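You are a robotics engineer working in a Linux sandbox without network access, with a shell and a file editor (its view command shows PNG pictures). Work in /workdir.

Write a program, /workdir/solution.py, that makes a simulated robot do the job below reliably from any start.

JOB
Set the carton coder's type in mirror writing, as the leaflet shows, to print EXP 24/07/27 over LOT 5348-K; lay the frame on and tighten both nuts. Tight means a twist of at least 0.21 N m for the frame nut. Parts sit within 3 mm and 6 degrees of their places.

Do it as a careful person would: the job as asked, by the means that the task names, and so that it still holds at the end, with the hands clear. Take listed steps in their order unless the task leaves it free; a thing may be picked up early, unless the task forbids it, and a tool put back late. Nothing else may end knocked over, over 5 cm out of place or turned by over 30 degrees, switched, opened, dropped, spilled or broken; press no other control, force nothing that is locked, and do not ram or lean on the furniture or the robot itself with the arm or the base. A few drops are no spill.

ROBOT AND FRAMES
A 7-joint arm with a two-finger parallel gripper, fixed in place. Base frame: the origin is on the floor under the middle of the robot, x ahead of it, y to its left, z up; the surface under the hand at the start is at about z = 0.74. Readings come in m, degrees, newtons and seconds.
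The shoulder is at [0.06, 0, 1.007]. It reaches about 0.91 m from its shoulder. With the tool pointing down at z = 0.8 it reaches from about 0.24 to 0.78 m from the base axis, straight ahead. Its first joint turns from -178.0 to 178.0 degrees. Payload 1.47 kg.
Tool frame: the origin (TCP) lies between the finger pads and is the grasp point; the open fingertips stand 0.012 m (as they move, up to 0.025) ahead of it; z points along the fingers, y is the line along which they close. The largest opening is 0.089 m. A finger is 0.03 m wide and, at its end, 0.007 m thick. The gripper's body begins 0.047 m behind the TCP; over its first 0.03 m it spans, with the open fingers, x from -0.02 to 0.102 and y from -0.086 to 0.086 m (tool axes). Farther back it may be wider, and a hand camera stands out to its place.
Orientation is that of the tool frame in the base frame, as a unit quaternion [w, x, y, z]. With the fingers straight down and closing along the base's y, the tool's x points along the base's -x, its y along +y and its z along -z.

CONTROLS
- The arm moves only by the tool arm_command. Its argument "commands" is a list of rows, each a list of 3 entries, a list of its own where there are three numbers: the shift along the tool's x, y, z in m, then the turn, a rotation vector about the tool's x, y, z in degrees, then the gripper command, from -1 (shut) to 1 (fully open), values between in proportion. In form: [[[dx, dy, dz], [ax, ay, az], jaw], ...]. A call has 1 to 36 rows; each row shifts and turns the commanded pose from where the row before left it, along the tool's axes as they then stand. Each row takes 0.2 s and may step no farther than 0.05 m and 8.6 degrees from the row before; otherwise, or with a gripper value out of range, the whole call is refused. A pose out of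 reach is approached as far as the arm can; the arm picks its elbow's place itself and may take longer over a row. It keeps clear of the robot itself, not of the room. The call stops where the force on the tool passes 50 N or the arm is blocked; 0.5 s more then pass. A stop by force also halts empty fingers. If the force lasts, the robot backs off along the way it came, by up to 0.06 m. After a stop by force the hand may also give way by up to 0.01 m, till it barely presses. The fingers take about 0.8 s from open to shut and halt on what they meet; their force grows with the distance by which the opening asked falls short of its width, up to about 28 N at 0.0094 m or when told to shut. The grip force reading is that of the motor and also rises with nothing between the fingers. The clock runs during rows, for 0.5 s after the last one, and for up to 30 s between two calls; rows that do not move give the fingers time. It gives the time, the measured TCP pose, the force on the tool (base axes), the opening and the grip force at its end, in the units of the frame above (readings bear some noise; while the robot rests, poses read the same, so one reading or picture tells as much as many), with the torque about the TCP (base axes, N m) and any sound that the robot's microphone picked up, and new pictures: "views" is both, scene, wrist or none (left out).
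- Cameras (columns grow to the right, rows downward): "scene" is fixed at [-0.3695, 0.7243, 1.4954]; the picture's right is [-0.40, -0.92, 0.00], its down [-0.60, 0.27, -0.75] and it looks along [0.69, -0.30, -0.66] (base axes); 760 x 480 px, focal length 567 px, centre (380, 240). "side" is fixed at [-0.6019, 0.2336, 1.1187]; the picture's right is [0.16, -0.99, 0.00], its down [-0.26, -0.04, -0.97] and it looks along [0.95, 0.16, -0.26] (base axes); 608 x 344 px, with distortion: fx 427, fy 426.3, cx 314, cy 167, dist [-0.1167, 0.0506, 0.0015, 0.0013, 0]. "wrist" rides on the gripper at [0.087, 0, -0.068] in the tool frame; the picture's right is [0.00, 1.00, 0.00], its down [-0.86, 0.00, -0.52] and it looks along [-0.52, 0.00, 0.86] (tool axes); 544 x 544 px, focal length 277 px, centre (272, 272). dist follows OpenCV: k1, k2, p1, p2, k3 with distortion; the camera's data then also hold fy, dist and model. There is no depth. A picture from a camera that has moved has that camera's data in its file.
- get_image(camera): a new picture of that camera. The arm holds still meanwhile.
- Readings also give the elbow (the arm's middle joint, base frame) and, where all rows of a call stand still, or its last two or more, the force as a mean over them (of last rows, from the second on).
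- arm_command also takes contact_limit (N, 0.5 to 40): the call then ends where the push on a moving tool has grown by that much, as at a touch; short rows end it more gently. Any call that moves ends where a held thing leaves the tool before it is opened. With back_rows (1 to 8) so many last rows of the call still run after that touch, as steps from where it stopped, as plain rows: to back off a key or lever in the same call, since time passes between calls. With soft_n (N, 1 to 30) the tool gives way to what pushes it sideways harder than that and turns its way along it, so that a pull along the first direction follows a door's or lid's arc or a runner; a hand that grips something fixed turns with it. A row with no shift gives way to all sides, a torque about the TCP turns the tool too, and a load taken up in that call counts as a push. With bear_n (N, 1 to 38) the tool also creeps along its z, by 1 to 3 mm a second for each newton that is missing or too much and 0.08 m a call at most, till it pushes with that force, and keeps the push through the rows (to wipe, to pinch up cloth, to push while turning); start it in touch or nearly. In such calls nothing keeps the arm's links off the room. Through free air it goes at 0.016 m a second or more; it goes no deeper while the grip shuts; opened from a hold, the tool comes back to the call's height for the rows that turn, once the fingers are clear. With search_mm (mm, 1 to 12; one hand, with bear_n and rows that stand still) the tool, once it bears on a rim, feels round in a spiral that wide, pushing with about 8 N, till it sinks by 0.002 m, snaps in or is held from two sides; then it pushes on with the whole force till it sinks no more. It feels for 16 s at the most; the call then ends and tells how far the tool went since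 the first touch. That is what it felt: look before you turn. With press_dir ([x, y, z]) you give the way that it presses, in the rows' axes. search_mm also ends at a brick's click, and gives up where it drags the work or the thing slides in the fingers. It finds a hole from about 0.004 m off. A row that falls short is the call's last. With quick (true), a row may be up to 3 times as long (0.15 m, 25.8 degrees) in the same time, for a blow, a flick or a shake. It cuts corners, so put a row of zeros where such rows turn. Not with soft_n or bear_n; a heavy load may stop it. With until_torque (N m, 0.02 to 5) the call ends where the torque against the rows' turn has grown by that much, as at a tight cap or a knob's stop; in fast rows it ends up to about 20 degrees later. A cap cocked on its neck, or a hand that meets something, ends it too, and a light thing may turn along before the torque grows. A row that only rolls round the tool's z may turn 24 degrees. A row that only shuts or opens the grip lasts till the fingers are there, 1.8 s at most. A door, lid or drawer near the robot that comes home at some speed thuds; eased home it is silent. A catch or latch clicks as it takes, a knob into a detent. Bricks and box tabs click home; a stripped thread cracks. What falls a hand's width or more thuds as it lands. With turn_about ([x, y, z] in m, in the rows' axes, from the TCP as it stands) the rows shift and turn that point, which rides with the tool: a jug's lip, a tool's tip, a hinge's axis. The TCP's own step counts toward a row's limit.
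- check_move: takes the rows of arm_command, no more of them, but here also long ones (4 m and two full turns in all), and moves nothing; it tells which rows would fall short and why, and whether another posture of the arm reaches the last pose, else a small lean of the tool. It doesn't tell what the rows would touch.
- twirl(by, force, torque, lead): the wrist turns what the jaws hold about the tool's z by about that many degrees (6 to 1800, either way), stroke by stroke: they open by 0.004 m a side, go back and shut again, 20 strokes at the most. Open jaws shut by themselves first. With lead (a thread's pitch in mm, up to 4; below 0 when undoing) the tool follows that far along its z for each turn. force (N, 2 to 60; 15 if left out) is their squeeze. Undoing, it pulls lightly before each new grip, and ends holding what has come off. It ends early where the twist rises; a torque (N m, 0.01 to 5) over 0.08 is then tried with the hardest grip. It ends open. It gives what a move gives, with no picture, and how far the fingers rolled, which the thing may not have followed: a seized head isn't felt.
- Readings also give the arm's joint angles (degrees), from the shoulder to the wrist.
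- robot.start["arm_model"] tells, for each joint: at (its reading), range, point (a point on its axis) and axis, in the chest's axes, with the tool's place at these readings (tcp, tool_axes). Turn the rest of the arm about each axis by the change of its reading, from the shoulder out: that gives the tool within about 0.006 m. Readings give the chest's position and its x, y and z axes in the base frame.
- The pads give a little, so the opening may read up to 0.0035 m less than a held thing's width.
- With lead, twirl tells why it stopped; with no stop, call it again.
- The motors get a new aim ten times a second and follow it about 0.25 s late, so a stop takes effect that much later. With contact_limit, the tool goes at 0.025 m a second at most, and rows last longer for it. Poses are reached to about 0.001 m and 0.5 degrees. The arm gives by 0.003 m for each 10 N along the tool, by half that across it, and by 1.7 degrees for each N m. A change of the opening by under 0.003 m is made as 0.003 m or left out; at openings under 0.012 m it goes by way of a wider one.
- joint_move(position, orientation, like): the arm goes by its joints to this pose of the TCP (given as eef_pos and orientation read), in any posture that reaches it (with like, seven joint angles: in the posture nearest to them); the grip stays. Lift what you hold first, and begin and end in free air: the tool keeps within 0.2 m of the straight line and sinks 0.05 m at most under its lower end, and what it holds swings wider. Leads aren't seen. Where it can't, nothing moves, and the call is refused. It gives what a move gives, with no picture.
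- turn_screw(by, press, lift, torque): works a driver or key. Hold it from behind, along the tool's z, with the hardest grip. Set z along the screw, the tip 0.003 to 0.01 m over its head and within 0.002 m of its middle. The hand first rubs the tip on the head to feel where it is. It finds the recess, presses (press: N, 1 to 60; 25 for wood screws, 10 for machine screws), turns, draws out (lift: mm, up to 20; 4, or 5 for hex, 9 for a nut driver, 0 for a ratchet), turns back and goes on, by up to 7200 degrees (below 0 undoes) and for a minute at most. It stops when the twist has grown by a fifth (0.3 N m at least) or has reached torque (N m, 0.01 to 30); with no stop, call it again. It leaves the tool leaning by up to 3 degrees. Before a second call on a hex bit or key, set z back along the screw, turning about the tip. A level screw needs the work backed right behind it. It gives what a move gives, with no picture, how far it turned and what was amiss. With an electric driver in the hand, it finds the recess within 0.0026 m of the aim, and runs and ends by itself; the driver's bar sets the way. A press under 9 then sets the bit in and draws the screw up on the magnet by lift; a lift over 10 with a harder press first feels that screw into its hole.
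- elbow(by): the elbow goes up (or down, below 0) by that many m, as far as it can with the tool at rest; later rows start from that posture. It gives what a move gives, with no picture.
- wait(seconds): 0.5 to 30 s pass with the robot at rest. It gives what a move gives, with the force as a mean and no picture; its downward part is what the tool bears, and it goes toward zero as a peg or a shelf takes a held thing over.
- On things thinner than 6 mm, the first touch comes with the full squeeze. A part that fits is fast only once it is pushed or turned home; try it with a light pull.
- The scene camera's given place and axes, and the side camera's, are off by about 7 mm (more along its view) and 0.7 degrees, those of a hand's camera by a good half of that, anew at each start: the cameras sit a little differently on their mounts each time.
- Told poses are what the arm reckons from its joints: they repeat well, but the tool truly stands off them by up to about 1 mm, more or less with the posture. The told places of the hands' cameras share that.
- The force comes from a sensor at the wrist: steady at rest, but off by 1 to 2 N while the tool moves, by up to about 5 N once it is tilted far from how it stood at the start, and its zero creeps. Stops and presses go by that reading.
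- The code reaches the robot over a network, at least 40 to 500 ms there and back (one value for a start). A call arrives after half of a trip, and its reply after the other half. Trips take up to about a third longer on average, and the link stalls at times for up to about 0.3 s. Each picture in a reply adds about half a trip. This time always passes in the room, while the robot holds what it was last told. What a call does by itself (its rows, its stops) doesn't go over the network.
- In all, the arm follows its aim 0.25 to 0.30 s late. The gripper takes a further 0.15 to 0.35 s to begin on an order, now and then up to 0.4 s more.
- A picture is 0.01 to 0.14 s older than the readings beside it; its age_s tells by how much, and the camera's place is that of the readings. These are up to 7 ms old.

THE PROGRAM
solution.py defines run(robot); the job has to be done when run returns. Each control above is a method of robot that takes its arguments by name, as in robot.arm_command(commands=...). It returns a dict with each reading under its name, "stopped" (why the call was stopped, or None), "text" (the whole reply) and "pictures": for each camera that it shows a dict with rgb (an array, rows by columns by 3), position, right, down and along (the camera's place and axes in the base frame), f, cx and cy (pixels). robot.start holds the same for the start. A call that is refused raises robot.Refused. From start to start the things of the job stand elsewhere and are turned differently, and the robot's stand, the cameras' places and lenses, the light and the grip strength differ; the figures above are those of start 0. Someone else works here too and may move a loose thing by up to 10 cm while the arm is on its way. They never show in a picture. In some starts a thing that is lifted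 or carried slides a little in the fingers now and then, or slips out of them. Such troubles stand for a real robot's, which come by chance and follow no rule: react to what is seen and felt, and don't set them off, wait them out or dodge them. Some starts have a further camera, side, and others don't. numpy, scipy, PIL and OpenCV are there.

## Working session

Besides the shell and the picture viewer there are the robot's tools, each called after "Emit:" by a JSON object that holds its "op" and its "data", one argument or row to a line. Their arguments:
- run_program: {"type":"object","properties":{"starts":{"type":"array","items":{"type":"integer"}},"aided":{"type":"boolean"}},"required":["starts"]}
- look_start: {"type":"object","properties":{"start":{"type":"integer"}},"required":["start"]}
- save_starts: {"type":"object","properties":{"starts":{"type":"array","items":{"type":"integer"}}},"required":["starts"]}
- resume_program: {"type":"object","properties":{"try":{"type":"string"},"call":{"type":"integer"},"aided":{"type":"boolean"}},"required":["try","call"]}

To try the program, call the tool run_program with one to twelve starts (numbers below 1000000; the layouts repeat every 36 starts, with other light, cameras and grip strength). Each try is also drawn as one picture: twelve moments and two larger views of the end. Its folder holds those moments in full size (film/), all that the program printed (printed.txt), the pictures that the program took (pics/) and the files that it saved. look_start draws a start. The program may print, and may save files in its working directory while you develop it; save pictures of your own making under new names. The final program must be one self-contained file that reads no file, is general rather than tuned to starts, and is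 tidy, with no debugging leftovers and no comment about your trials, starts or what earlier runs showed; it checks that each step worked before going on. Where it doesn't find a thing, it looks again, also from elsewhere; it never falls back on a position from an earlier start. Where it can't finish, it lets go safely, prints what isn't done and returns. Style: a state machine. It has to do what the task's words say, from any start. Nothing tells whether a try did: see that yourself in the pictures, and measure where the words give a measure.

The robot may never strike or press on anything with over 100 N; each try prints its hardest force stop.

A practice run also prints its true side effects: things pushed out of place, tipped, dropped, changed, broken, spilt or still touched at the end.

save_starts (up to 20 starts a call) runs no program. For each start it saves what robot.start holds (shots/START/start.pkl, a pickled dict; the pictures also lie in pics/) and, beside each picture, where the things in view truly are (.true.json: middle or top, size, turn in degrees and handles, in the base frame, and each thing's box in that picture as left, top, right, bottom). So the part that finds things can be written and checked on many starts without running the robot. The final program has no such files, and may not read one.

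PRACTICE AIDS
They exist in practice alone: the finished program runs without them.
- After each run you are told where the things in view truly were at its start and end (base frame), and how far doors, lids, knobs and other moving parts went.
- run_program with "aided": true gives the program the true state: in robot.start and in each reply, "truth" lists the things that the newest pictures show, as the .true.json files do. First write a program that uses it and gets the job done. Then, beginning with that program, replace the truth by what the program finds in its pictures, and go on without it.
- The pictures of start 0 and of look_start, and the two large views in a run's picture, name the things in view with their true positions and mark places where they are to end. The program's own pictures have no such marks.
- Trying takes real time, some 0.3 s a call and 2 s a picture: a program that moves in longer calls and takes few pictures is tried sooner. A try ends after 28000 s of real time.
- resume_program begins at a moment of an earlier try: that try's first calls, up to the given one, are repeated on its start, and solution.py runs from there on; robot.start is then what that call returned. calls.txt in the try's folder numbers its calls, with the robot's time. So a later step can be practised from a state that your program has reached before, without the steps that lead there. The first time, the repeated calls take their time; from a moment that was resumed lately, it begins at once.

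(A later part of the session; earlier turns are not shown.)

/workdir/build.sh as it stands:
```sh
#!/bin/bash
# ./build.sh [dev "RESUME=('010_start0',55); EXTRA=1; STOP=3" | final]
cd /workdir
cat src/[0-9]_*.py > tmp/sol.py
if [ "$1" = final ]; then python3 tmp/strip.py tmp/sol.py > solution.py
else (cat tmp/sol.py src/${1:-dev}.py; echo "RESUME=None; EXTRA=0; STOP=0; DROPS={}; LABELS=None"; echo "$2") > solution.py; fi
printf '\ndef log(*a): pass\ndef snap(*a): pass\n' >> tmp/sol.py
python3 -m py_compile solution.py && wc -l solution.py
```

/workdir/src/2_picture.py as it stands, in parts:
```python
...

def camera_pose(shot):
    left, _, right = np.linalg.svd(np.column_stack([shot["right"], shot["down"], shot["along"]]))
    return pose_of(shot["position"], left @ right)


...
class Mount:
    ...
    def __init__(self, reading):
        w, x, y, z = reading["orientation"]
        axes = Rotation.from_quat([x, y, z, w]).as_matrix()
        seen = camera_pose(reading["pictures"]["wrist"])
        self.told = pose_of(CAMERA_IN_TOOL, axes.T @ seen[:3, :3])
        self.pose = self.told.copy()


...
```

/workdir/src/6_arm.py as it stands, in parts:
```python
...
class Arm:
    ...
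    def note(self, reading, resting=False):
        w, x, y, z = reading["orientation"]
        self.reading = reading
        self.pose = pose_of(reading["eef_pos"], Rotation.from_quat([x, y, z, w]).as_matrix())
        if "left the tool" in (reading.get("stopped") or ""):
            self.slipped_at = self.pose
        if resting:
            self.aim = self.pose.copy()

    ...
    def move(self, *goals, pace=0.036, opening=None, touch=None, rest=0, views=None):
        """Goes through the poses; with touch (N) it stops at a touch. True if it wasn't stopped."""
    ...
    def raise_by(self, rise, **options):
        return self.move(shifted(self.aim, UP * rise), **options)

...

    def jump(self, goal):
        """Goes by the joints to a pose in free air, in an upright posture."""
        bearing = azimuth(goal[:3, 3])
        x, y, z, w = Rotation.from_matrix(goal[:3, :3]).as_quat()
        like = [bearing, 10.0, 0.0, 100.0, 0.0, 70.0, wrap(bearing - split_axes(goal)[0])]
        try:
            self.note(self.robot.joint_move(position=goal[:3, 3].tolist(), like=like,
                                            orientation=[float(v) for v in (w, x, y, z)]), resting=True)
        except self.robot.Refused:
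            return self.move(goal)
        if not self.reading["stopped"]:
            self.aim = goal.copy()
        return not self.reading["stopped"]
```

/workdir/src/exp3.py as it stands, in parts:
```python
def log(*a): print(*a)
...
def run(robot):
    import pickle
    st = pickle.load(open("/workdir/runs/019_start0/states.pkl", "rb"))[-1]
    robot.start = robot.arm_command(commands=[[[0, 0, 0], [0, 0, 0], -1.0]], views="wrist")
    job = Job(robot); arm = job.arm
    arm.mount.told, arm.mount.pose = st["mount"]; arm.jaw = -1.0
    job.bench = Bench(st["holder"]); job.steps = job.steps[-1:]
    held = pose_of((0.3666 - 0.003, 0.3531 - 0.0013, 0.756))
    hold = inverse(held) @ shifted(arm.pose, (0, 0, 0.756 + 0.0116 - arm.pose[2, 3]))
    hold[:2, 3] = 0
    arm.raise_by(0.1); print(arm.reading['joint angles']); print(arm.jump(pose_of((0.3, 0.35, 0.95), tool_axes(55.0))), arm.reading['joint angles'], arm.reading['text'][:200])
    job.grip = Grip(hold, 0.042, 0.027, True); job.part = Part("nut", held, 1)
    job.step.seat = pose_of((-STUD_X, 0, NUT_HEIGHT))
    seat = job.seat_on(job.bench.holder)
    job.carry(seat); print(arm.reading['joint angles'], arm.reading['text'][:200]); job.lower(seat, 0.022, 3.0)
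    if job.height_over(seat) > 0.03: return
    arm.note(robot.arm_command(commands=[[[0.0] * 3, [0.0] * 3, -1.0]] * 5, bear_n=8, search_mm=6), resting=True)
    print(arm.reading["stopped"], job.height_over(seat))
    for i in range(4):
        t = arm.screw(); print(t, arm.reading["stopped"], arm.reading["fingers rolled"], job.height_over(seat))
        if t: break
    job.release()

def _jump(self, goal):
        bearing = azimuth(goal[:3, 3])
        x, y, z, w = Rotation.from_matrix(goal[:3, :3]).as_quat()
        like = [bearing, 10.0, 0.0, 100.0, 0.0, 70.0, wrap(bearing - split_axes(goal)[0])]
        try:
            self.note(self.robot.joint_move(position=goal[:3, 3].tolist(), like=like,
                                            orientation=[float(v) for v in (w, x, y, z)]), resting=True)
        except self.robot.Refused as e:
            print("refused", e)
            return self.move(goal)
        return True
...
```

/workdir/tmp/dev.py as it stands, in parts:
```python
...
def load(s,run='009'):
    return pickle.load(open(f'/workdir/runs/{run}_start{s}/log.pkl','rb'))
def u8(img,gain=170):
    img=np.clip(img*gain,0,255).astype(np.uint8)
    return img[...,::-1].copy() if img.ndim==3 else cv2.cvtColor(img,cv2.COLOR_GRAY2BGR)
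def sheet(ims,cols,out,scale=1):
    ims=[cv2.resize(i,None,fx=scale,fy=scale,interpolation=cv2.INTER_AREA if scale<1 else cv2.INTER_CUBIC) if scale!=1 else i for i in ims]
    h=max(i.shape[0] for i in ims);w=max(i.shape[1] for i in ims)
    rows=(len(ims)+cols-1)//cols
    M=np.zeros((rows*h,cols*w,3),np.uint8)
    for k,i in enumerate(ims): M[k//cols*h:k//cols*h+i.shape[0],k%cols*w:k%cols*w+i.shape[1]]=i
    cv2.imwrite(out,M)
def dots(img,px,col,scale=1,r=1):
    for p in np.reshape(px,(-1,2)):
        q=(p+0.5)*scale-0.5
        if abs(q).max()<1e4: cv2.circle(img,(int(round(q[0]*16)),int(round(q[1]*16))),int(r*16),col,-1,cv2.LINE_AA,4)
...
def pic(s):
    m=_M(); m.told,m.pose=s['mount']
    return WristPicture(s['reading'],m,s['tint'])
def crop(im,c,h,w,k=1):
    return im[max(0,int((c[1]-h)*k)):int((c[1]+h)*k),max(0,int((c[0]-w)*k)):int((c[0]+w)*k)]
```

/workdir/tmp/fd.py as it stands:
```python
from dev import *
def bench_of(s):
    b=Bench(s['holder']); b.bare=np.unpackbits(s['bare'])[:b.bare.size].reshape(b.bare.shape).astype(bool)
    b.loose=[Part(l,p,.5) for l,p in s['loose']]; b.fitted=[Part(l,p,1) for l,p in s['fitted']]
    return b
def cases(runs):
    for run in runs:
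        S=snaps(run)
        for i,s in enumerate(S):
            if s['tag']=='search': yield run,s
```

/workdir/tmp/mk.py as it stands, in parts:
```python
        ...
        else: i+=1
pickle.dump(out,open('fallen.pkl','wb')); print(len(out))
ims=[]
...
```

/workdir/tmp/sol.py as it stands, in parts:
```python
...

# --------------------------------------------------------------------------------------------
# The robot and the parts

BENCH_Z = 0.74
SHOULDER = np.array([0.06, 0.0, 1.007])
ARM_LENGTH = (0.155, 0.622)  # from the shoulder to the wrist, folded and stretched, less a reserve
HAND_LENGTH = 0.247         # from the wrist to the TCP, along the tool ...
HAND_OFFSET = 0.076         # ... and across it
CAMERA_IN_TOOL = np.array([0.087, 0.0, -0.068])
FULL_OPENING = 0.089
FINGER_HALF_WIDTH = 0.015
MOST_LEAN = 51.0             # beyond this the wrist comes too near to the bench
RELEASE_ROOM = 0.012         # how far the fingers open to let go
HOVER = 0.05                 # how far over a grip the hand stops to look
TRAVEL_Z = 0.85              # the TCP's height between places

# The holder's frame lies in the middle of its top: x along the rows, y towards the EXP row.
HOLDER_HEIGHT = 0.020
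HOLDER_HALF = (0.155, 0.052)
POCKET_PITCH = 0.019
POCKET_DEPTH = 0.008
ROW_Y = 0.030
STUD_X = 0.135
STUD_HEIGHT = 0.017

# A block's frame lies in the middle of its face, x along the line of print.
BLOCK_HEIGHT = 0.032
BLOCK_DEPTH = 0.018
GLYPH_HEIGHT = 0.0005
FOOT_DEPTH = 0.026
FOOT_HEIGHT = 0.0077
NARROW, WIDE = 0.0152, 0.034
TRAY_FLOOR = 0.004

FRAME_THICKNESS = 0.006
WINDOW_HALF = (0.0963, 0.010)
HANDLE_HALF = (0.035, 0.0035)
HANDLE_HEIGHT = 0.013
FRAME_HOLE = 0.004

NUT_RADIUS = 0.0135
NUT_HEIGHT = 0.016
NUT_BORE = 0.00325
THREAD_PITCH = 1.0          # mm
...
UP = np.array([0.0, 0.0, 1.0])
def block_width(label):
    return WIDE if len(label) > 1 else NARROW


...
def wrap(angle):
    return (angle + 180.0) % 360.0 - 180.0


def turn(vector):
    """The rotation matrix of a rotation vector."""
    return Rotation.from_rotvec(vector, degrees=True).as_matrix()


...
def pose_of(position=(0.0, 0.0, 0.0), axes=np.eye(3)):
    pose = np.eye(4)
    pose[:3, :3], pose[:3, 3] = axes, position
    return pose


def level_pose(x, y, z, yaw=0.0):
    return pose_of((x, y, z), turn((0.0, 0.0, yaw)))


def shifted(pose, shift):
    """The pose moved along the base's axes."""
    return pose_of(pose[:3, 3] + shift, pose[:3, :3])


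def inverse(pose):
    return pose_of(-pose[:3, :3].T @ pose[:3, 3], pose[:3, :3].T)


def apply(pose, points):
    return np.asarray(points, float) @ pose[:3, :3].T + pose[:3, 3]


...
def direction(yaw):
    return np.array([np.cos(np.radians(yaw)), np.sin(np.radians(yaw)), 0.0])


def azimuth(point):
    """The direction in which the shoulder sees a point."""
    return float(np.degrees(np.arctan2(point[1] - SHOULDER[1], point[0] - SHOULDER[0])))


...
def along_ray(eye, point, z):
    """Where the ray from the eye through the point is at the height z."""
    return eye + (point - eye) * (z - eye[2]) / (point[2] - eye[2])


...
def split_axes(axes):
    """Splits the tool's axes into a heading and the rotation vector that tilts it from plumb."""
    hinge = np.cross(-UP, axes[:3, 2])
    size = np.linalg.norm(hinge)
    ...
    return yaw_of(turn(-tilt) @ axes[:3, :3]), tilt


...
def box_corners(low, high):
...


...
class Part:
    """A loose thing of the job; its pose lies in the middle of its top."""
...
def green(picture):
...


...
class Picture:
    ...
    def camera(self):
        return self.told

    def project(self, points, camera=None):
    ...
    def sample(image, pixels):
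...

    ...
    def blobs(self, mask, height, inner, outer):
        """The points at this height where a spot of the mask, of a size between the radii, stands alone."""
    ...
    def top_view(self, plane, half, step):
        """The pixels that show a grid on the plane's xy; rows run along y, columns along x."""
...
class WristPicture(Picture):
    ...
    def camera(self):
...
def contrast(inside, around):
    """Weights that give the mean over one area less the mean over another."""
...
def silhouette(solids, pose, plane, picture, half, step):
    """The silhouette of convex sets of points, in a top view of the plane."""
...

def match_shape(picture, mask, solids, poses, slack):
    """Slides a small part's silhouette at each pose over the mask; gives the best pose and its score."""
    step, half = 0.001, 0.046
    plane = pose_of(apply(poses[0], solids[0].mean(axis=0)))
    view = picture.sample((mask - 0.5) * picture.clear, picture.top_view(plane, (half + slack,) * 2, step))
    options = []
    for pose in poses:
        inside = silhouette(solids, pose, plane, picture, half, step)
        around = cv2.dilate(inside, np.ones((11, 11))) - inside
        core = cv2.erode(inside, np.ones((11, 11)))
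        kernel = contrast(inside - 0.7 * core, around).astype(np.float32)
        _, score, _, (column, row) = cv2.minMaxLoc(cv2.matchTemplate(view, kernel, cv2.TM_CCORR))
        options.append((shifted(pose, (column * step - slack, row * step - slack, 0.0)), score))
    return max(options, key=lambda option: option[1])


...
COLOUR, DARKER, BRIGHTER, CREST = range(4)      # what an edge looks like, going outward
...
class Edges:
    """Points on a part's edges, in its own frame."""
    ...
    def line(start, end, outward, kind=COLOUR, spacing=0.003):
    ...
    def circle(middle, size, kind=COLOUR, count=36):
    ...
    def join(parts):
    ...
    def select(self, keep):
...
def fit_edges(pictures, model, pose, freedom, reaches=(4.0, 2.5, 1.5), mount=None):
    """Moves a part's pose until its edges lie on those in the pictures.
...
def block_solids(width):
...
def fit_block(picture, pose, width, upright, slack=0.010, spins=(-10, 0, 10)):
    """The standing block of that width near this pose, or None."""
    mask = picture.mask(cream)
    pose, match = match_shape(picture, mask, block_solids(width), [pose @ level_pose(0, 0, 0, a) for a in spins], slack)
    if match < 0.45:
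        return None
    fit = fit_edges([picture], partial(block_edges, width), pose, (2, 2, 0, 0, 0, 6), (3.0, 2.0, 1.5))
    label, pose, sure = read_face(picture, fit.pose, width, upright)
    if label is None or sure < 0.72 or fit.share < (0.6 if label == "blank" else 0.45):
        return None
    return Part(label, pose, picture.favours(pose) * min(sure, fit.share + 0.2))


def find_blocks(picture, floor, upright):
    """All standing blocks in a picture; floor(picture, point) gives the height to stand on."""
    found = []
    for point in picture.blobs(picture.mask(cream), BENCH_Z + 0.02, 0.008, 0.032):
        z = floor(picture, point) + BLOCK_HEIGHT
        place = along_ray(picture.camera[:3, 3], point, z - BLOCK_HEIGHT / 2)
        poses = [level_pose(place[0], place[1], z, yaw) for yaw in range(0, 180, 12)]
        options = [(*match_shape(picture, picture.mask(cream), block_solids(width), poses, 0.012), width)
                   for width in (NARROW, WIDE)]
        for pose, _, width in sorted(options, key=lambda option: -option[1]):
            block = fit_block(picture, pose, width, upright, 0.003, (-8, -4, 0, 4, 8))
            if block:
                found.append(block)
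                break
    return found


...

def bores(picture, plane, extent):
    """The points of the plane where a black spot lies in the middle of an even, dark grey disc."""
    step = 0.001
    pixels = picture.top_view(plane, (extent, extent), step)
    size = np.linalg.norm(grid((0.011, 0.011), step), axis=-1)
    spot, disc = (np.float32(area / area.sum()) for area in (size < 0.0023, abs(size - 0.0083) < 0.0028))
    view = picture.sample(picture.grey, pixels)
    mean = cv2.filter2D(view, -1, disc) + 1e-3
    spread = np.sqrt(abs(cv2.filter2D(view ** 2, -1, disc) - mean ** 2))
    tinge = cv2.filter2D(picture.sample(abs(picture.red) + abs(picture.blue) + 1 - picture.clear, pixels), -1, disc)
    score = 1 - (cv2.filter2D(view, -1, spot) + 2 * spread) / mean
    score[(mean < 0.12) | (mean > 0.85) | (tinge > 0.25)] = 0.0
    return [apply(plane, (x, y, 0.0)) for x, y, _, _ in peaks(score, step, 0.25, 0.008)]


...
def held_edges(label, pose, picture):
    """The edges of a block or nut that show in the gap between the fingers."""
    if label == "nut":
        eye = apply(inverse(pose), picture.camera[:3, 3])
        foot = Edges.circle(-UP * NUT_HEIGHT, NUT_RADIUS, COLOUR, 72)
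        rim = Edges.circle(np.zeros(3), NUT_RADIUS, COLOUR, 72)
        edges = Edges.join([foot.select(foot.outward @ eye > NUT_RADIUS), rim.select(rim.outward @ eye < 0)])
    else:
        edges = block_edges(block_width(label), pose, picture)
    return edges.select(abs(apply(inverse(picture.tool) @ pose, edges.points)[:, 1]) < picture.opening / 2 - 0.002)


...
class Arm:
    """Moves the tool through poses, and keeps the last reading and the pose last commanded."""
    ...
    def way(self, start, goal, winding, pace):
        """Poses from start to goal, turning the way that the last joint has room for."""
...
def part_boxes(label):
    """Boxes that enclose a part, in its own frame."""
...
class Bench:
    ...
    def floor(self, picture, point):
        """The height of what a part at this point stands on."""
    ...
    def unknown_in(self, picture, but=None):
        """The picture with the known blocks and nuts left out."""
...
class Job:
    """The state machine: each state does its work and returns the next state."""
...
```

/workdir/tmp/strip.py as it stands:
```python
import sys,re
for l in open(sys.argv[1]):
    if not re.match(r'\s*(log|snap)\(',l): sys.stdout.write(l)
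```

```bash
cd /workdir && python3 - <<'E'
p='src/6_arm.py'; s=open(p).read()
a=s.index("    def jump(self, goal):")
s=s[:a]+'''    def jump(self, goal, like=None):
        """Goes by the joints to a pose in free air, in the posture given or else in an upright one."""
        bearing = azimuth(goal[:3, 3])
        x, y, z, w = Rotation.from_matrix(goal[:3, :3]).as_quat()
        like = like or [bearing, 10.0, 0.0, 100.0, 0.0, 70.0, wrap(bearing - split_axes(goal)[0])]
        try:
            self.note(self.robot.joint_move(position=goal[:3, 3].tolist(), like=[float(angle) for angle in like],
                                            orientation=[float(v) for v in (w, x, y, z)]), resting=True)
        except self.robot.Refused:
            log("NOTE refused", like)
            self.move(goal)
        else:
            self.aim = self.aim if self.reading["stopped"] else goal.copy()

    def pose_at(self, angles):
        """The tool's pose at these joint angles."""
        model, pose = self.robot.start["arm_model"], np.eye(4)
        for angle, at, point, axis in zip(angles, model["at"], model["point"], model["axis"]):
            hinge = pose_of(np.add(point, self.robot.start["chest position"]))
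            pose = pose @ hinge @ pose_of(axes=turn(np.multiply(axis, angle - at))) @ inverse(hinge)
        return pose @ tool_pose(self.robot.start)

    def unwind(self):
        """Where the joints have drifted far from the upright posture, goes back to it with the wrist straight."""
        _, _, upper_roll, _, lower_roll, bend, spin = self.reading["joint angles"]
        if abs(upper_roll) < 75 and abs(lower_roll) < 100 and bend > 0:
            return
        self.raise_by(max(TRAVEL_Z + 2 * HOVER - self.aim[2, 3], 0.0))
        bearing = azimuth(self.pose[:3, 3])
        for angles in ([np.clip(bearing - upper_roll, -170, 170), 0, upper_roll, 105, lower_roll, 0, spin],
                       [bearing, 0, 0, 105, 0, 0, 0], [bearing, 0, 0, 115, 0, 65, 0]):
            self.jump(self.pose_at(angles), angles)
            log("NOTE unwind", self.reading["joint angles"], self.reading["clock"])
'''
s=s.replace('''        w, x, y, z = reading["orientation"]
        self.reading = reading
        self.pose = pose_of(reading["eef_pos"], Rotation.from_quat([x, y, z, w]).as_matrix())
''','''        self.reading = reading
        self.pose = tool_pose(reading)
''')
open(p,'w').write(s)
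p='src/2_picture.py'; s=open(p).read()
s=s.replace('''        w, x, y, z = reading["orientation"]
        axes = Rotation.from_quat([x, y, z, w]).as_matrix()
        seen = camera_pose(reading["pictures"]["wrist"])
        self.told = pose_of(CAMERA_IN_TOOL, axes.T @ seen[:3, :3])
''','''        seen = inverse(tool_pose(reading)) @ camera_pose(reading["pictures"]["wrist"])
        self.told = pose_of(CAMERA_IN_TOOL, seen[:3, :3])
''')
s=s.replace('''def camera_pose(shot):''','''def tool_pose(reading):
    w, x, y, z = reading["orientation"]
    return pose_of(reading["eef_pos"], Rotation.from_quat([x, y, z, w]).as_matrix())


def camera_pose(shot):''')
open(p,'w').write(s)
p='src/exp3.py'; s=open(p).read()
s=s[:s.index("def _jump")]
s=s.replace('''    robot.start = robot.arm_command(commands=[[[0, 0, 0], [0, 0, 0], -1.0]], views="wrist")
    job = Job(robot); arm = job.arm
''','''    now = robot.arm_command(commands=[[[0, 0, 0], [0, 0, 0], -1.0]], views="wrist")
    robot.start = pickle.load(open("/workdir/shots/0/start.pkl", "rb"))
    job = Job(robot); arm = job.arm; arm.note(now, True)
    print((arm.pose_at(now["joint angles"]) - arm.pose).round(3))
''')
import re
s=re.sub(r"    arm.raise_by\(0.1\);.*\n","    arm.unwind()\n",s)
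s=s.replace(", arm.reading['text'][:200]","")
open(p,'w').write(s)
E
./build.sh exp3 ""
```

```text
1915 solution.py
```

Emit:
{"op": "resume_program", "data": {
  "try": "019_start0",
  "call": 234
}}

```text
start 0: the program ran to its end; ended at 836 s after 18 calls; force stops 0; side effects: none; picture: runs/023_start0/film.png
truly, at the start (base frame, m): expiry word type block middle [0.356, 0.256, 0.757], turned 60.0 degrees; figure two type block middle [0.626, 0.277, 0.761], turned -38.0 degrees; figure four type block middle [0.626, 0.36, 0.761], turned -38.0 degrees; slash type block middle [0.168, 0.649, 0.761], turned -59.0 degrees; figure nought type block middle [0.545, 0.172, 0.761], turned -38.0 degrees; figure seven type block middle [0.254, 0.76, 0.761], turned -59.0 degrees; slash type block middle [0.112, 0.614, 0.761], turned -59.0 degrees; figure two type block middle [0.224, 0.683, 0.761], turned -59.0 degrees; figure seven type block middle [0.666, 0.329, 0.761], turned -38.0 degrees; lot word type block middle [0.318, 0.381, 0.757], turned 167.0 degrees; figure five type block middle [0.505, 0.203, 0.761], turned -38.0 degrees; figure three type block middle [0.546, 0.255, 0.761], turned -38.0 degrees; figure four type block middle [0.281, 0.718, 0.761], turned -59.0 degrees; figure eight type block middle [0.198, 0.726, 0.761], turned -59.0 degrees; dash type block middle [0.085, 0.657, 0.761], turned -59.0 degrees; letter k type block middle [0.586, 0.307, 0.761], turned -38.0 degrees
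truly, at the end (base frame, m): expiry word type block middle [0.45, 0.435, 0.769], turned -45.0 degrees; figure two type block middle [0.626, 0.277, 0.761], turned -38.0 degrees; slash type block middle [0.168, 0.649, 0.761], turned -59.0 degrees; figure nought type block middle [0.454, 0.387, 0.768], turned 20.0 degrees; figure seven type block middle [0.254, 0.76, 0.761], turned -59.0 degrees; slash type block middle [0.112, 0.614, 0.761], turned -59.0 degrees; figure two type block middle [0.224, 0.683, 0.761], turned -59.0 degrees; lot word type block middle [0.413, 0.395, 0.771], turned -102.0 degrees; figure five type block middle [0.432, 0.15, 0.748], turned 54.0 degrees; figure three type block middle [0.278, 0.293, 0.751], turned 59.0 degrees; figure four type block middle [0.28, 0.718, 0.761], turned -59.0 degrees; figure eight type block middle [0.369, 0.29, 0.748], turned -8.0 degrees; dash type block middle [0.334, 0.467, 0.769], turned -45.0 degrees; letter k type block middle [0.321, 0.48, 0.769], turned -45.0 degrees; blank type block middle [0.305, 0.328, 0.751], turned 97.0 degrees; clamp frame middle [0.489, 0.595, 0.75], turned -46.0 degrees
[[ 0.    -0.    -0.    -0.   ]
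 [-0.    -0.     0.001 -0.   ]
 [ 0.    -0.001 -0.    -0.   ]
 [ 0.     0.     0.     0.   ]]
NOTE unwind [-66.1, -0.3, 115.0, 104.7, -131.9, -0.1, 164.0] 562.8
NOTE unwind [-60.1, -0.3, 109.1, 104.9, 1.0, -0.1, -0.7] 566.9
NOTE unwind [32.4, 0.0, 16.6, 115.1, -0.1, 64.9, 0.1] 570.1
[50.4, 34.7, 22.8, 91.4, -15.2, 57.1, 9.3]
lowered 0.017300062096679447 True [0.6 0.2 1.3]
stopped in row 5: it sank and bears again, or is held from two sides; the commanded pose is now the measured one -0.0008997353816105891
False None 1080.0 -0.0003985033853234343
False None 900.0 0.00020149722657447633
False None 900.0 0.0028030705109556298
False None 900.0 0.006503900328854062
```

```bash
cd /workdir
python3 - <<'E'
p='src/1_base.py'; s=open(p).read()
s=s.replace('''NUT_RADIUS = 0.0135
NUT_HEIGHT = 0.016
''','''# A nut's frame lies in the middle of its knurled head's top; it stands on a collar.
NUT_RADIUS = 0.0135
NUT_HEIGHT = 0.016
HEAD_HEIGHT = 0.011
COLLAR_RADIUS = 0.0075
''')
open(p,'w').write(s)

p='src/2_picture.py'; s=open(p).read()
a=s.index("def match_shape("); b=s.index("# ----",a)
s=s[:a]+'''def match_shapes(picture, mask, solids, poses, slack):
    """Slides a small part's silhouette at each pose over the mask; gives the poses so moved and their scores."""
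    step, half = 0.001, 0.046
    plane = pose_of(apply(poses[0], solids[0].mean(axis=0)))
    view = picture.sample((mask - 0.5) * picture.clear, picture.top_view(plane, (half + slack,) * 2, step))
    options = []
    for pose in poses:
        inside = silhouette(solids, pose, plane, picture, half, step)
        around = cv2.dilate(inside, np.ones((11, 11))) - inside
        core = cv2.erode(inside, np.ones((11, 11)))
        kernel = contrast(inside - 0.7 * core, around).astype(np.float32)
        _, score, _, (column, row) = cv2.minMaxLoc(cv2.matchTemplate(view, kernel, cv2.TM_CCORR))
        options.append((shifted(pose, (column * step - slack, row * step - slack, 0.0)), score))
    return options


def best_of(options):
    return max(options, key=lambda option: option[1])


'''+s[b:]
open(p,'w').write(s)

p='src/4_blocks.py'; s=open(p).read()
s=s.replace('''    mask = picture.mask(cream)
    pose, match = match_shape(picture, mask, block_solids(width), [pose @ level_pose(0, 0, 0, a) for a in spins], slack)
''','''    poses = [pose @ level_pose(0, 0, 0, spin) for spin in spins]
    pose, match = best_of(match_shapes(picture, picture.mask(cream), block_solids(width), poses, slack))
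''')
s=s.replace("[(*match_shape(picture, picture.mask(cream), block_solids(width), poses, 0.012), width)","[(*best_of(match_shapes(picture, picture.mask(cream), block_solids(width), poses, 0.012)), width)")
open(p,'w').write(s)

p='src/5_parts.py'; s=open(p).read()
s=s.replace("foot = Edges.circle(-UP * NUT_HEIGHT, NUT_RADIUS, COLOUR, 72)","foot = Edges.circle(-UP * HEAD_HEIGHT, NUT_RADIUS, COLOUR, 72)")
s=s.replace('''def bores(picture''','''def nut_wire(pose, picture):
    """All the edges that show of a nut that lies in any way."""
    eye = apply(inverse(pose), picture.camera[:3, 3])
    lines = []
    for z, size, facing in ((0.0, NUT_RADIUS, 1), (-HEAD_HEIGHT, NUT_RADIUS, -1), (-NUT_HEIGHT, COLLAR_RADIUS, -1),
                            (0.0, NUT_BORE, 1), (-NUT_HEIGHT, NUT_BORE, -1)):
        ring = Edges.circle(UP * z, size, COLOUR, round(size / 0.0003))
        lines.append(ring.select((facing * (eye[2] - z) > 0) | (ring.outward @ eye > size) & (size > NUT_BORE)))
    if np.hypot(*eye[:2]) > 0.3 * abs(eye[2]):
        for side, (top, bottom, size) in product((1, -1), ((0.0, HEAD_HEIGHT, NUT_RADIUS),
                                                           (HEAD_HEIGHT, NUT_HEIGHT, COLLAR_RADIUS))):
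            outward = direction(np.degrees(np.arctan2(eye[1], eye[0]) + side * np.arccos(size / np.hypot(*eye[:2]))))
            lines.append(Edges.line(size * outward - UP * top, size * outward - UP * bottom, outward, spacing=0.0017))
    edges = Edges.join(lines)
    share = (-HEAD_HEIGHT - edges.points[:, 2:]) / (eye[2] - edges.points[:, 2:])
    crossing = edges.points + share * (eye - edges.points)
    return edges.select((edges.points[:, 2] > -HEAD_HEIGHT - 1e-6) | (share[:, 0] < 0)
                        | (np.linalg.norm(crossing[:, :2], axis=1) > NUT_RADIUS))


def collar_down(picture, pose):
    """Whether the nut with its bore's rim at this pose stands the right way up."""
    flipped = pose @ pose_of(-UP * NUT_HEIGHT, turn((0.0, 180.0, 0.0)))
    right, wrong = (fit_edges([picture], nut_wire, way, (3, 3, 0, 0, 0, 0), (4.0, 2.0)) for way in (pose, flipped))
    log("collar", right.share, wrong.share)
    return right.share > wrong.share - 0.05


def bores(picture''')
open(p,'w').write(s)

p='src/5_tumbled.py'; s=open(p).read()
s='''

# --------------------------------------------------------------------------------------------
# Blocks and nuts that have fallen

def part_solids(label):
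    """The convex sets of points that make up a part, in its own frame."""
    if label == "nut":
        return [np.vstack([Edges.circle(-UP * z, size, count=24).points for z in (0.0, height)])
                for size, height in ((NUT_RADIUS, HEAD_HEIGHT), (COLLAR_RADIUS, NUT_HEIGHT))]
    return [box_corners(low, high) for low, high in part_boxes(label)]


def middle_of(label):
    return part_solids(label)[0].mean(axis=0)


def underside(part):
    """The height of a part's lowest point."""
    return apply(part.pose, np.vstack(part_solids(part.label)))[:, 2].min()


@cache
def attitudes(label):
    """Poses, some 15 degrees apart, for all the ways in which a part can lie with its middle at the origin."""
    poses = []
    for tilt in range(0, 181, 15):
        count = max(round(24 * np.sin(np.radians(tilt))), 1)
        for yaw, spin in product(np.arange(count) * 360 / count, [0] if label == "nut" else range(0, 180, 15)):
            axes = turn((0.0, 0.0, yaw)) @ turn((0.0, tilt, 0.0)) @ turn((0.0, 0.0, spin))
            poses.append(pose_of(-axes @ middle_of(label), axes))
    return poses


def dark_grey(picture):
    return cv2.medianBlur(np.uint8((picture.bright < 0.55) & ~green(picture) & (picture.blue - picture.red < 0.12)), 3)


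def creamy(picture):
    """The blocks' colour, with half a vote for white, which may be steel as well."""
    return picture.mask(cream) * np.interp(picture.red - picture.blue, (0.06, 0.12), (0.45, 1.0))


def fallen_mask(picture, label):
    return picture.mask(dark_grey if label == "nut" else creamy)


def spot_fallen(picture, label, floor):
    """The points where the picture may show such a part fallen over, the likeliest first."""
    mask, spots = fallen_mask(picture, label), []
    for point in picture.blobs(mask, BENCH_Z + 0.02, 0.008, 0.032):
        point = along_ray(picture.camera[:3, 3], point, floor(picture, point) + 0.01)
        poses = [shifted(pose, point) for pose in attitudes(label)[::1 if label == "nut" else 7]]
        pose, score = best_of(match_shapes(picture, mask, part_solids(label), poses, 0.012))
        log("spot", pose, score)
        if score > 0.45:
            spots.append((apply(pose, middle_of(label)), score))
    return [point for point, _ in sorted(spots, key=lambda spot: -spot[1])]


def meeting_point(eyes, points):
    """The point nearest to all the rays from these eyes through these points."""
    rays = [(point - eye) / np.linalg.norm(point - eye) for eye, point in zip(eyes, points)]
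    across = [np.eye(3) - np.outer(ray, ray) for ray in rays]
    return np.linalg.solve(sum(across), sum(matrix @ eye for matrix, eye in zip(across, eyes)))


def fit_fallen(pictures, label, pose, freedom, reaches=(6.0, 3.0, 2.0, 1.5)):
    model = nut_wire if label == "nut" else partial(block_edges, block_width(label))
    return fit_edges(pictures, model, pose, (*freedom[:5], freedom[5] * (label != "nut")), reaches)


def find_fallen(pictures, label, point):
    """The part near the point, in whatever pose several views agree on, or None."""
    middle, eyes = middle_of(label), [picture.camera[:3, 3] for picture in pictures]
    poses = [shifted(pose, point) for pose in attitudes(label)]
    views = [match_shapes(picture, fallen_mask(picture, label), part_solids(label), poses, 0.014) for picture in pictures]
    starts = []
    for matches in sorted(zip(*views), key=lambda matches: -sum(score for _, score in matches))[:30]:
        centre = meeting_point(eyes, [apply(pose, middle) for pose, _ in matches])
        starts.append(shifted(matches[0][0], centre - apply(matches[0][0], middle)))
    rough = [fit_fallen(pictures, label, pose, (3, 3, 3, 8, 8, 8), (5.0, 2.5)) for pose in starts]
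    fits = [fit_fallen(pictures, label, fit.pose, (3, 3, 3, 8, 8, 8), (3.0, 2.0, 1.5))
            for fit in sorted(rough, key=lambda fit: -fit.share)[:4]]
    fit = max(fits, key=lambda fit: fit.share)
    log("fallen", fit.pose, fit.share, fit.count, int(np.argmax([f.share for f in rough])))
    return Part(label, fit.pose, 0.0) if fit.share > 0.62 and fit.count > 60 else None


def resting(label, tilt):
    """The pose of a part that is tilted by this rotation vector and touches the floor at the origin."""
    pose = pose_of(axes=turn(tilt))
    x, y, _ = apply(pose, middle_of(label))
    return shifted(pose, (-x, -y, -underside(Part(label, pose, 0.0))))


def lying_tilts(label):
    """The ways in which a part can lie on its side."""
    flank = 90 + np.degrees(np.arctan2((FOOT_DEPTH - BLOCK_DEPTH) / 2, BLOCK_HEIGHT - FOOT_HEIGHT))
    return [(0.0, 90.0, 0.0)] if label == "nut" else [(0.0, 90.0, 0.0), (flank, 0.0, 0.0)]
'''
open(p,'w').write(s)
E
./build.sh dev "" && cd tmp && cat > t9.py <<'E'
from fd import *
import sol
C=pickle.load(open('fallen.pkl','rb'))
L=[]; sol.log=lambda *a: L.append(a)
ims=[]
for k in map(int,sys.argv[1].split(',')):
    c=C[k]; b=bench_of(c['T'][0]); P=[b.unknown_in(pic(s)) for s in c['T']]
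    label=c['label']; t=time.time()
    spots=spot_fallen(P[0],label,b.floor)
    pt=min(spots,key=lambda q:np.linalg.norm(q[:2]-c['pt'][:2]),default=None)
    if pt is None or np.linalg.norm(pt[:2]-c['pt'][:2])>0.04: print(k,'no spot',len(spots)); continue
    t1=time.time(); L.clear()
    f=find_fallen(P,label,pt); _,pose,share,count,rank=L[-1]
    print(k,label,'spots %d rank %d'%(len(spots),[q is pt for q in spots].index(True)),'share %.2f n %d start %d tilt %.0f z %.1f'%(share,count,rank,np.degrees(np.arccos(pose[2,2])),(underside(Part(label,pose,0))-.74)*1e3),'t %.1f %.1f'%(t1-t,time.time()-t1),flush=True)
    p=P[1]; im=cv2.resize(u8(p.rgb),None,fx=2,fy=2); model = nut_wire if label == "nut" else partial(block_edges, block_width(label))
    dots(im,p.project(apply(pose,model(pose,p).points)),(0,0,255),2)
    im=crop(cv2.copyMakeBorder(im,100,100,100,100,0),p.project(pt)+50,48,48,2).copy(); cv2.putText(im,'%d %.2f'%(k,share),(2,14),0,0.5,(0,0,255),2); ims.append(im)
sheet(ims,8,sys.argv[2])
E
export OMP_NUM_THREADS=1; (python3 t9.py 0,5,6,7,8,13,14,16,20,21,24,30,31,36 a.png > a.txt &  python3 t9.py 45,51,52,55,56,57,60,65,74,78,79,83,85,88,89 b.png > b.txt; wait); cat a.txt b.txt; python3 -c "
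import cv2,numpy as np; cv2.imwrite('v1.png',np.vstack([cv2.imread('a.png'),cv2.imread('b.png')]))"
```

```text
2041 solution.py
0 EXP spots 1 rank 0 share 0.86 n 437 start 1 tilt 91 z 16.4 t 0.8 6.3
5 EXP spots 2 rank 0 share 0.83 n 399 start 0 tilt 99 z 20.0 t 1.2 5.9
6 EXP spots 1 rank 0 share 0.90 n 362 start 0 tilt 100 z 20.0 t 0.7 6.0
7 4 spots 2 rank 0 share 0.79 n 339 start 2 tilt 89 z 19.5 t 1.2 5.9
8 0 spots 2 rank 0 share 0.85 n 294 start 2 tilt 91 z 19.5 t 1.2 5.8
13 8 spots 3 rank 0 share 0.79 n 297 start 1 tilt 99 z 19.4 t 1.5 6.0
14 8 spots 1 rank 0 share 0.83 n 312 start 2 tilt 99 z 19.3 t 0.7 5.9
16 blank spots 4 rank 0 share 0.85 n 465 start 1 tilt 100 z -0.3 t 1.5 6.0
20 nut spots 3 rank 0 share 0.72 n 230 start 1 tilt 91 z 0.9 t 1.6 1.3
21 EXP spots 1 rank 0 share 0.96 n 445 start 5 tilt 100 z 20.0 t 0.2 6.0
24 EXP spots 1 rank 0 share 0.84 n 403 start 9 tilt 99 z 20.2 t 0.7 6.2
30 LOT spots 1 rank 0 share 0.82 n 466 start 0 tilt 90 z -0.3 t 2.3 6.4
31 LOT spots 2 rank 0 share 0.82 n 418 start 19 tilt 99 z -0.5 t 1.8 6.3
36 LOT spots 2 rank 0 share 0.77 n 418 start 1 tilt 99 z -0.5 t 2.6 6.7
45 3 spots 3 rank 0 share 0.82 n 327 start 3 tilt 69 z -0.3 t 1.0 5.8
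51 8 spots 2 rank 0 share 0.84 n 320 start 0 tilt 0 z 20.4 t 1.0 5.9
52 K spots 2 rank 0 share 0.77 n 329 start 21 tilt 90 z 20.3 t 1.0 6.1
55 K spots 3 rank 0 share 0.77 n 318 start 12 tilt 100 z -0.9 t 1.4 6.1
56 K spots 3 rank 0 share 0.78 n 285 start 26 tilt 87 z -0.6 t 1.7 6.2
57 blank spots 3 rank 0 share 0.81 n 368 start 2 tilt 100 z -1.0 t 2.6 6.3
60 EXP spots 1 rank 0 share 0.76 n 410 start 14 tilt 104 z 0.2 t 0.6 6.3
65 0 spots 2 rank 1 share 0.77 n 163 start 0 tilt 1 z 4.5 t 1.1 6.0
74 8 spots 2 rank 0 share 0.87 n 340 start 18 tilt 87 z 18.9 t 1.0 6.2
78 EXP spots 1 rank 0 share 0.85 n 372 start 9 tilt 99 z -0.4 t 0.8 6.1
79 0 spots 1 rank 0 share 0.77 n 331 start 1 tilt 91 z 20.2 t 0.5 6.1
83 5 spots 2 rank 0 share 0.87 n 331 start 16 tilt 90 z 19.7 t 1.0 6.1
85 8 spots 2 rank 0 share 0.76 n 248 start 16 tilt 102 z 4.0 t 1.2 6.2
88 blank spots 2 rank 0 share 0.86 n 398 start 0 tilt 100 z 20.1 t 1.0 6.3
89 blank spots 2 rank 0 share 0.88 n 417 start 0 tilt 100 z 19.9 t 1.2 6.2
```

View /workdir/tmp/v1.png

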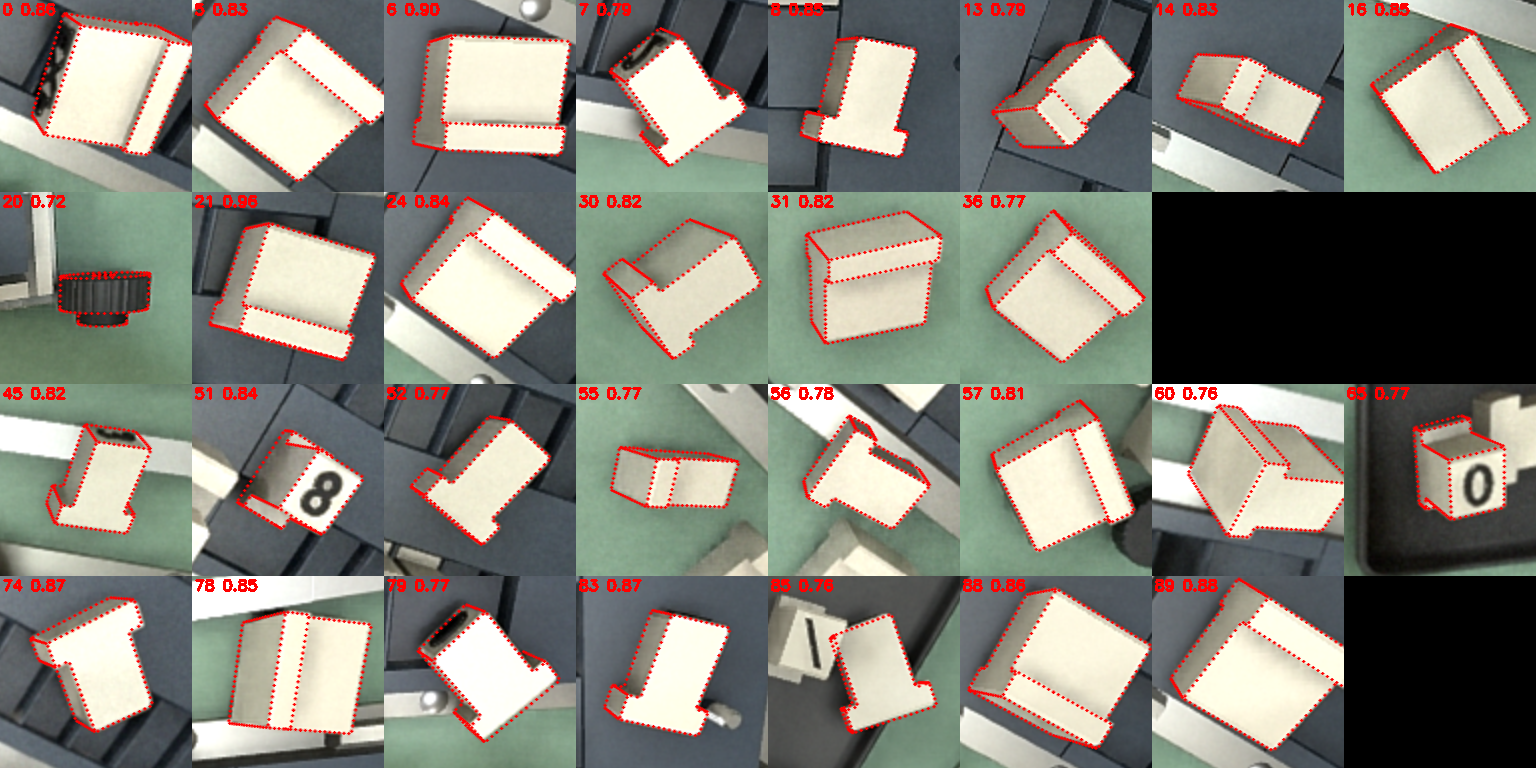

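```bash
cd /workdir; wc -l src/*; cat build.sh
```

```text
   186 src/1_base.py
   359 src/2_picture.py
    74 src/3_holder.py
   186 src/4_blocks.py
   164 src/5_parts.py
   100 src/5_tumbled.py
   170 src/6_arm.py
   286 src/7_bench.py
   415 src/8_job.py
    36 src/collect.py
    99 src/dev.py
    20 src/exp1.py
    21 src/exp2.py
    29 src/exp3.py
  2145 total
#!/bin/bash
# ./build.sh [dev "RESUME=('010_start0',55); EXTRA=1; STOP=3" | final]
cd /workdir
cat src/[0-9]_*.py > tmp/sol.py
if [ "$1" = final ]; then python3 tmp/strip.py tmp/sol.py > solution.py
else (cat tmp/sol.py src/${1:-dev}.py; echo "RESUME=None; EXTRA=0; STOP=0; DROPS={}; LABELS=None"; echo "$2") > solution.py; fi
printf '\ndef log(*a): pass\ndef snap(*a): pass\n' >> tmp/sol.py
python3 -m py_compile solution.py && wc -l solution.py
```

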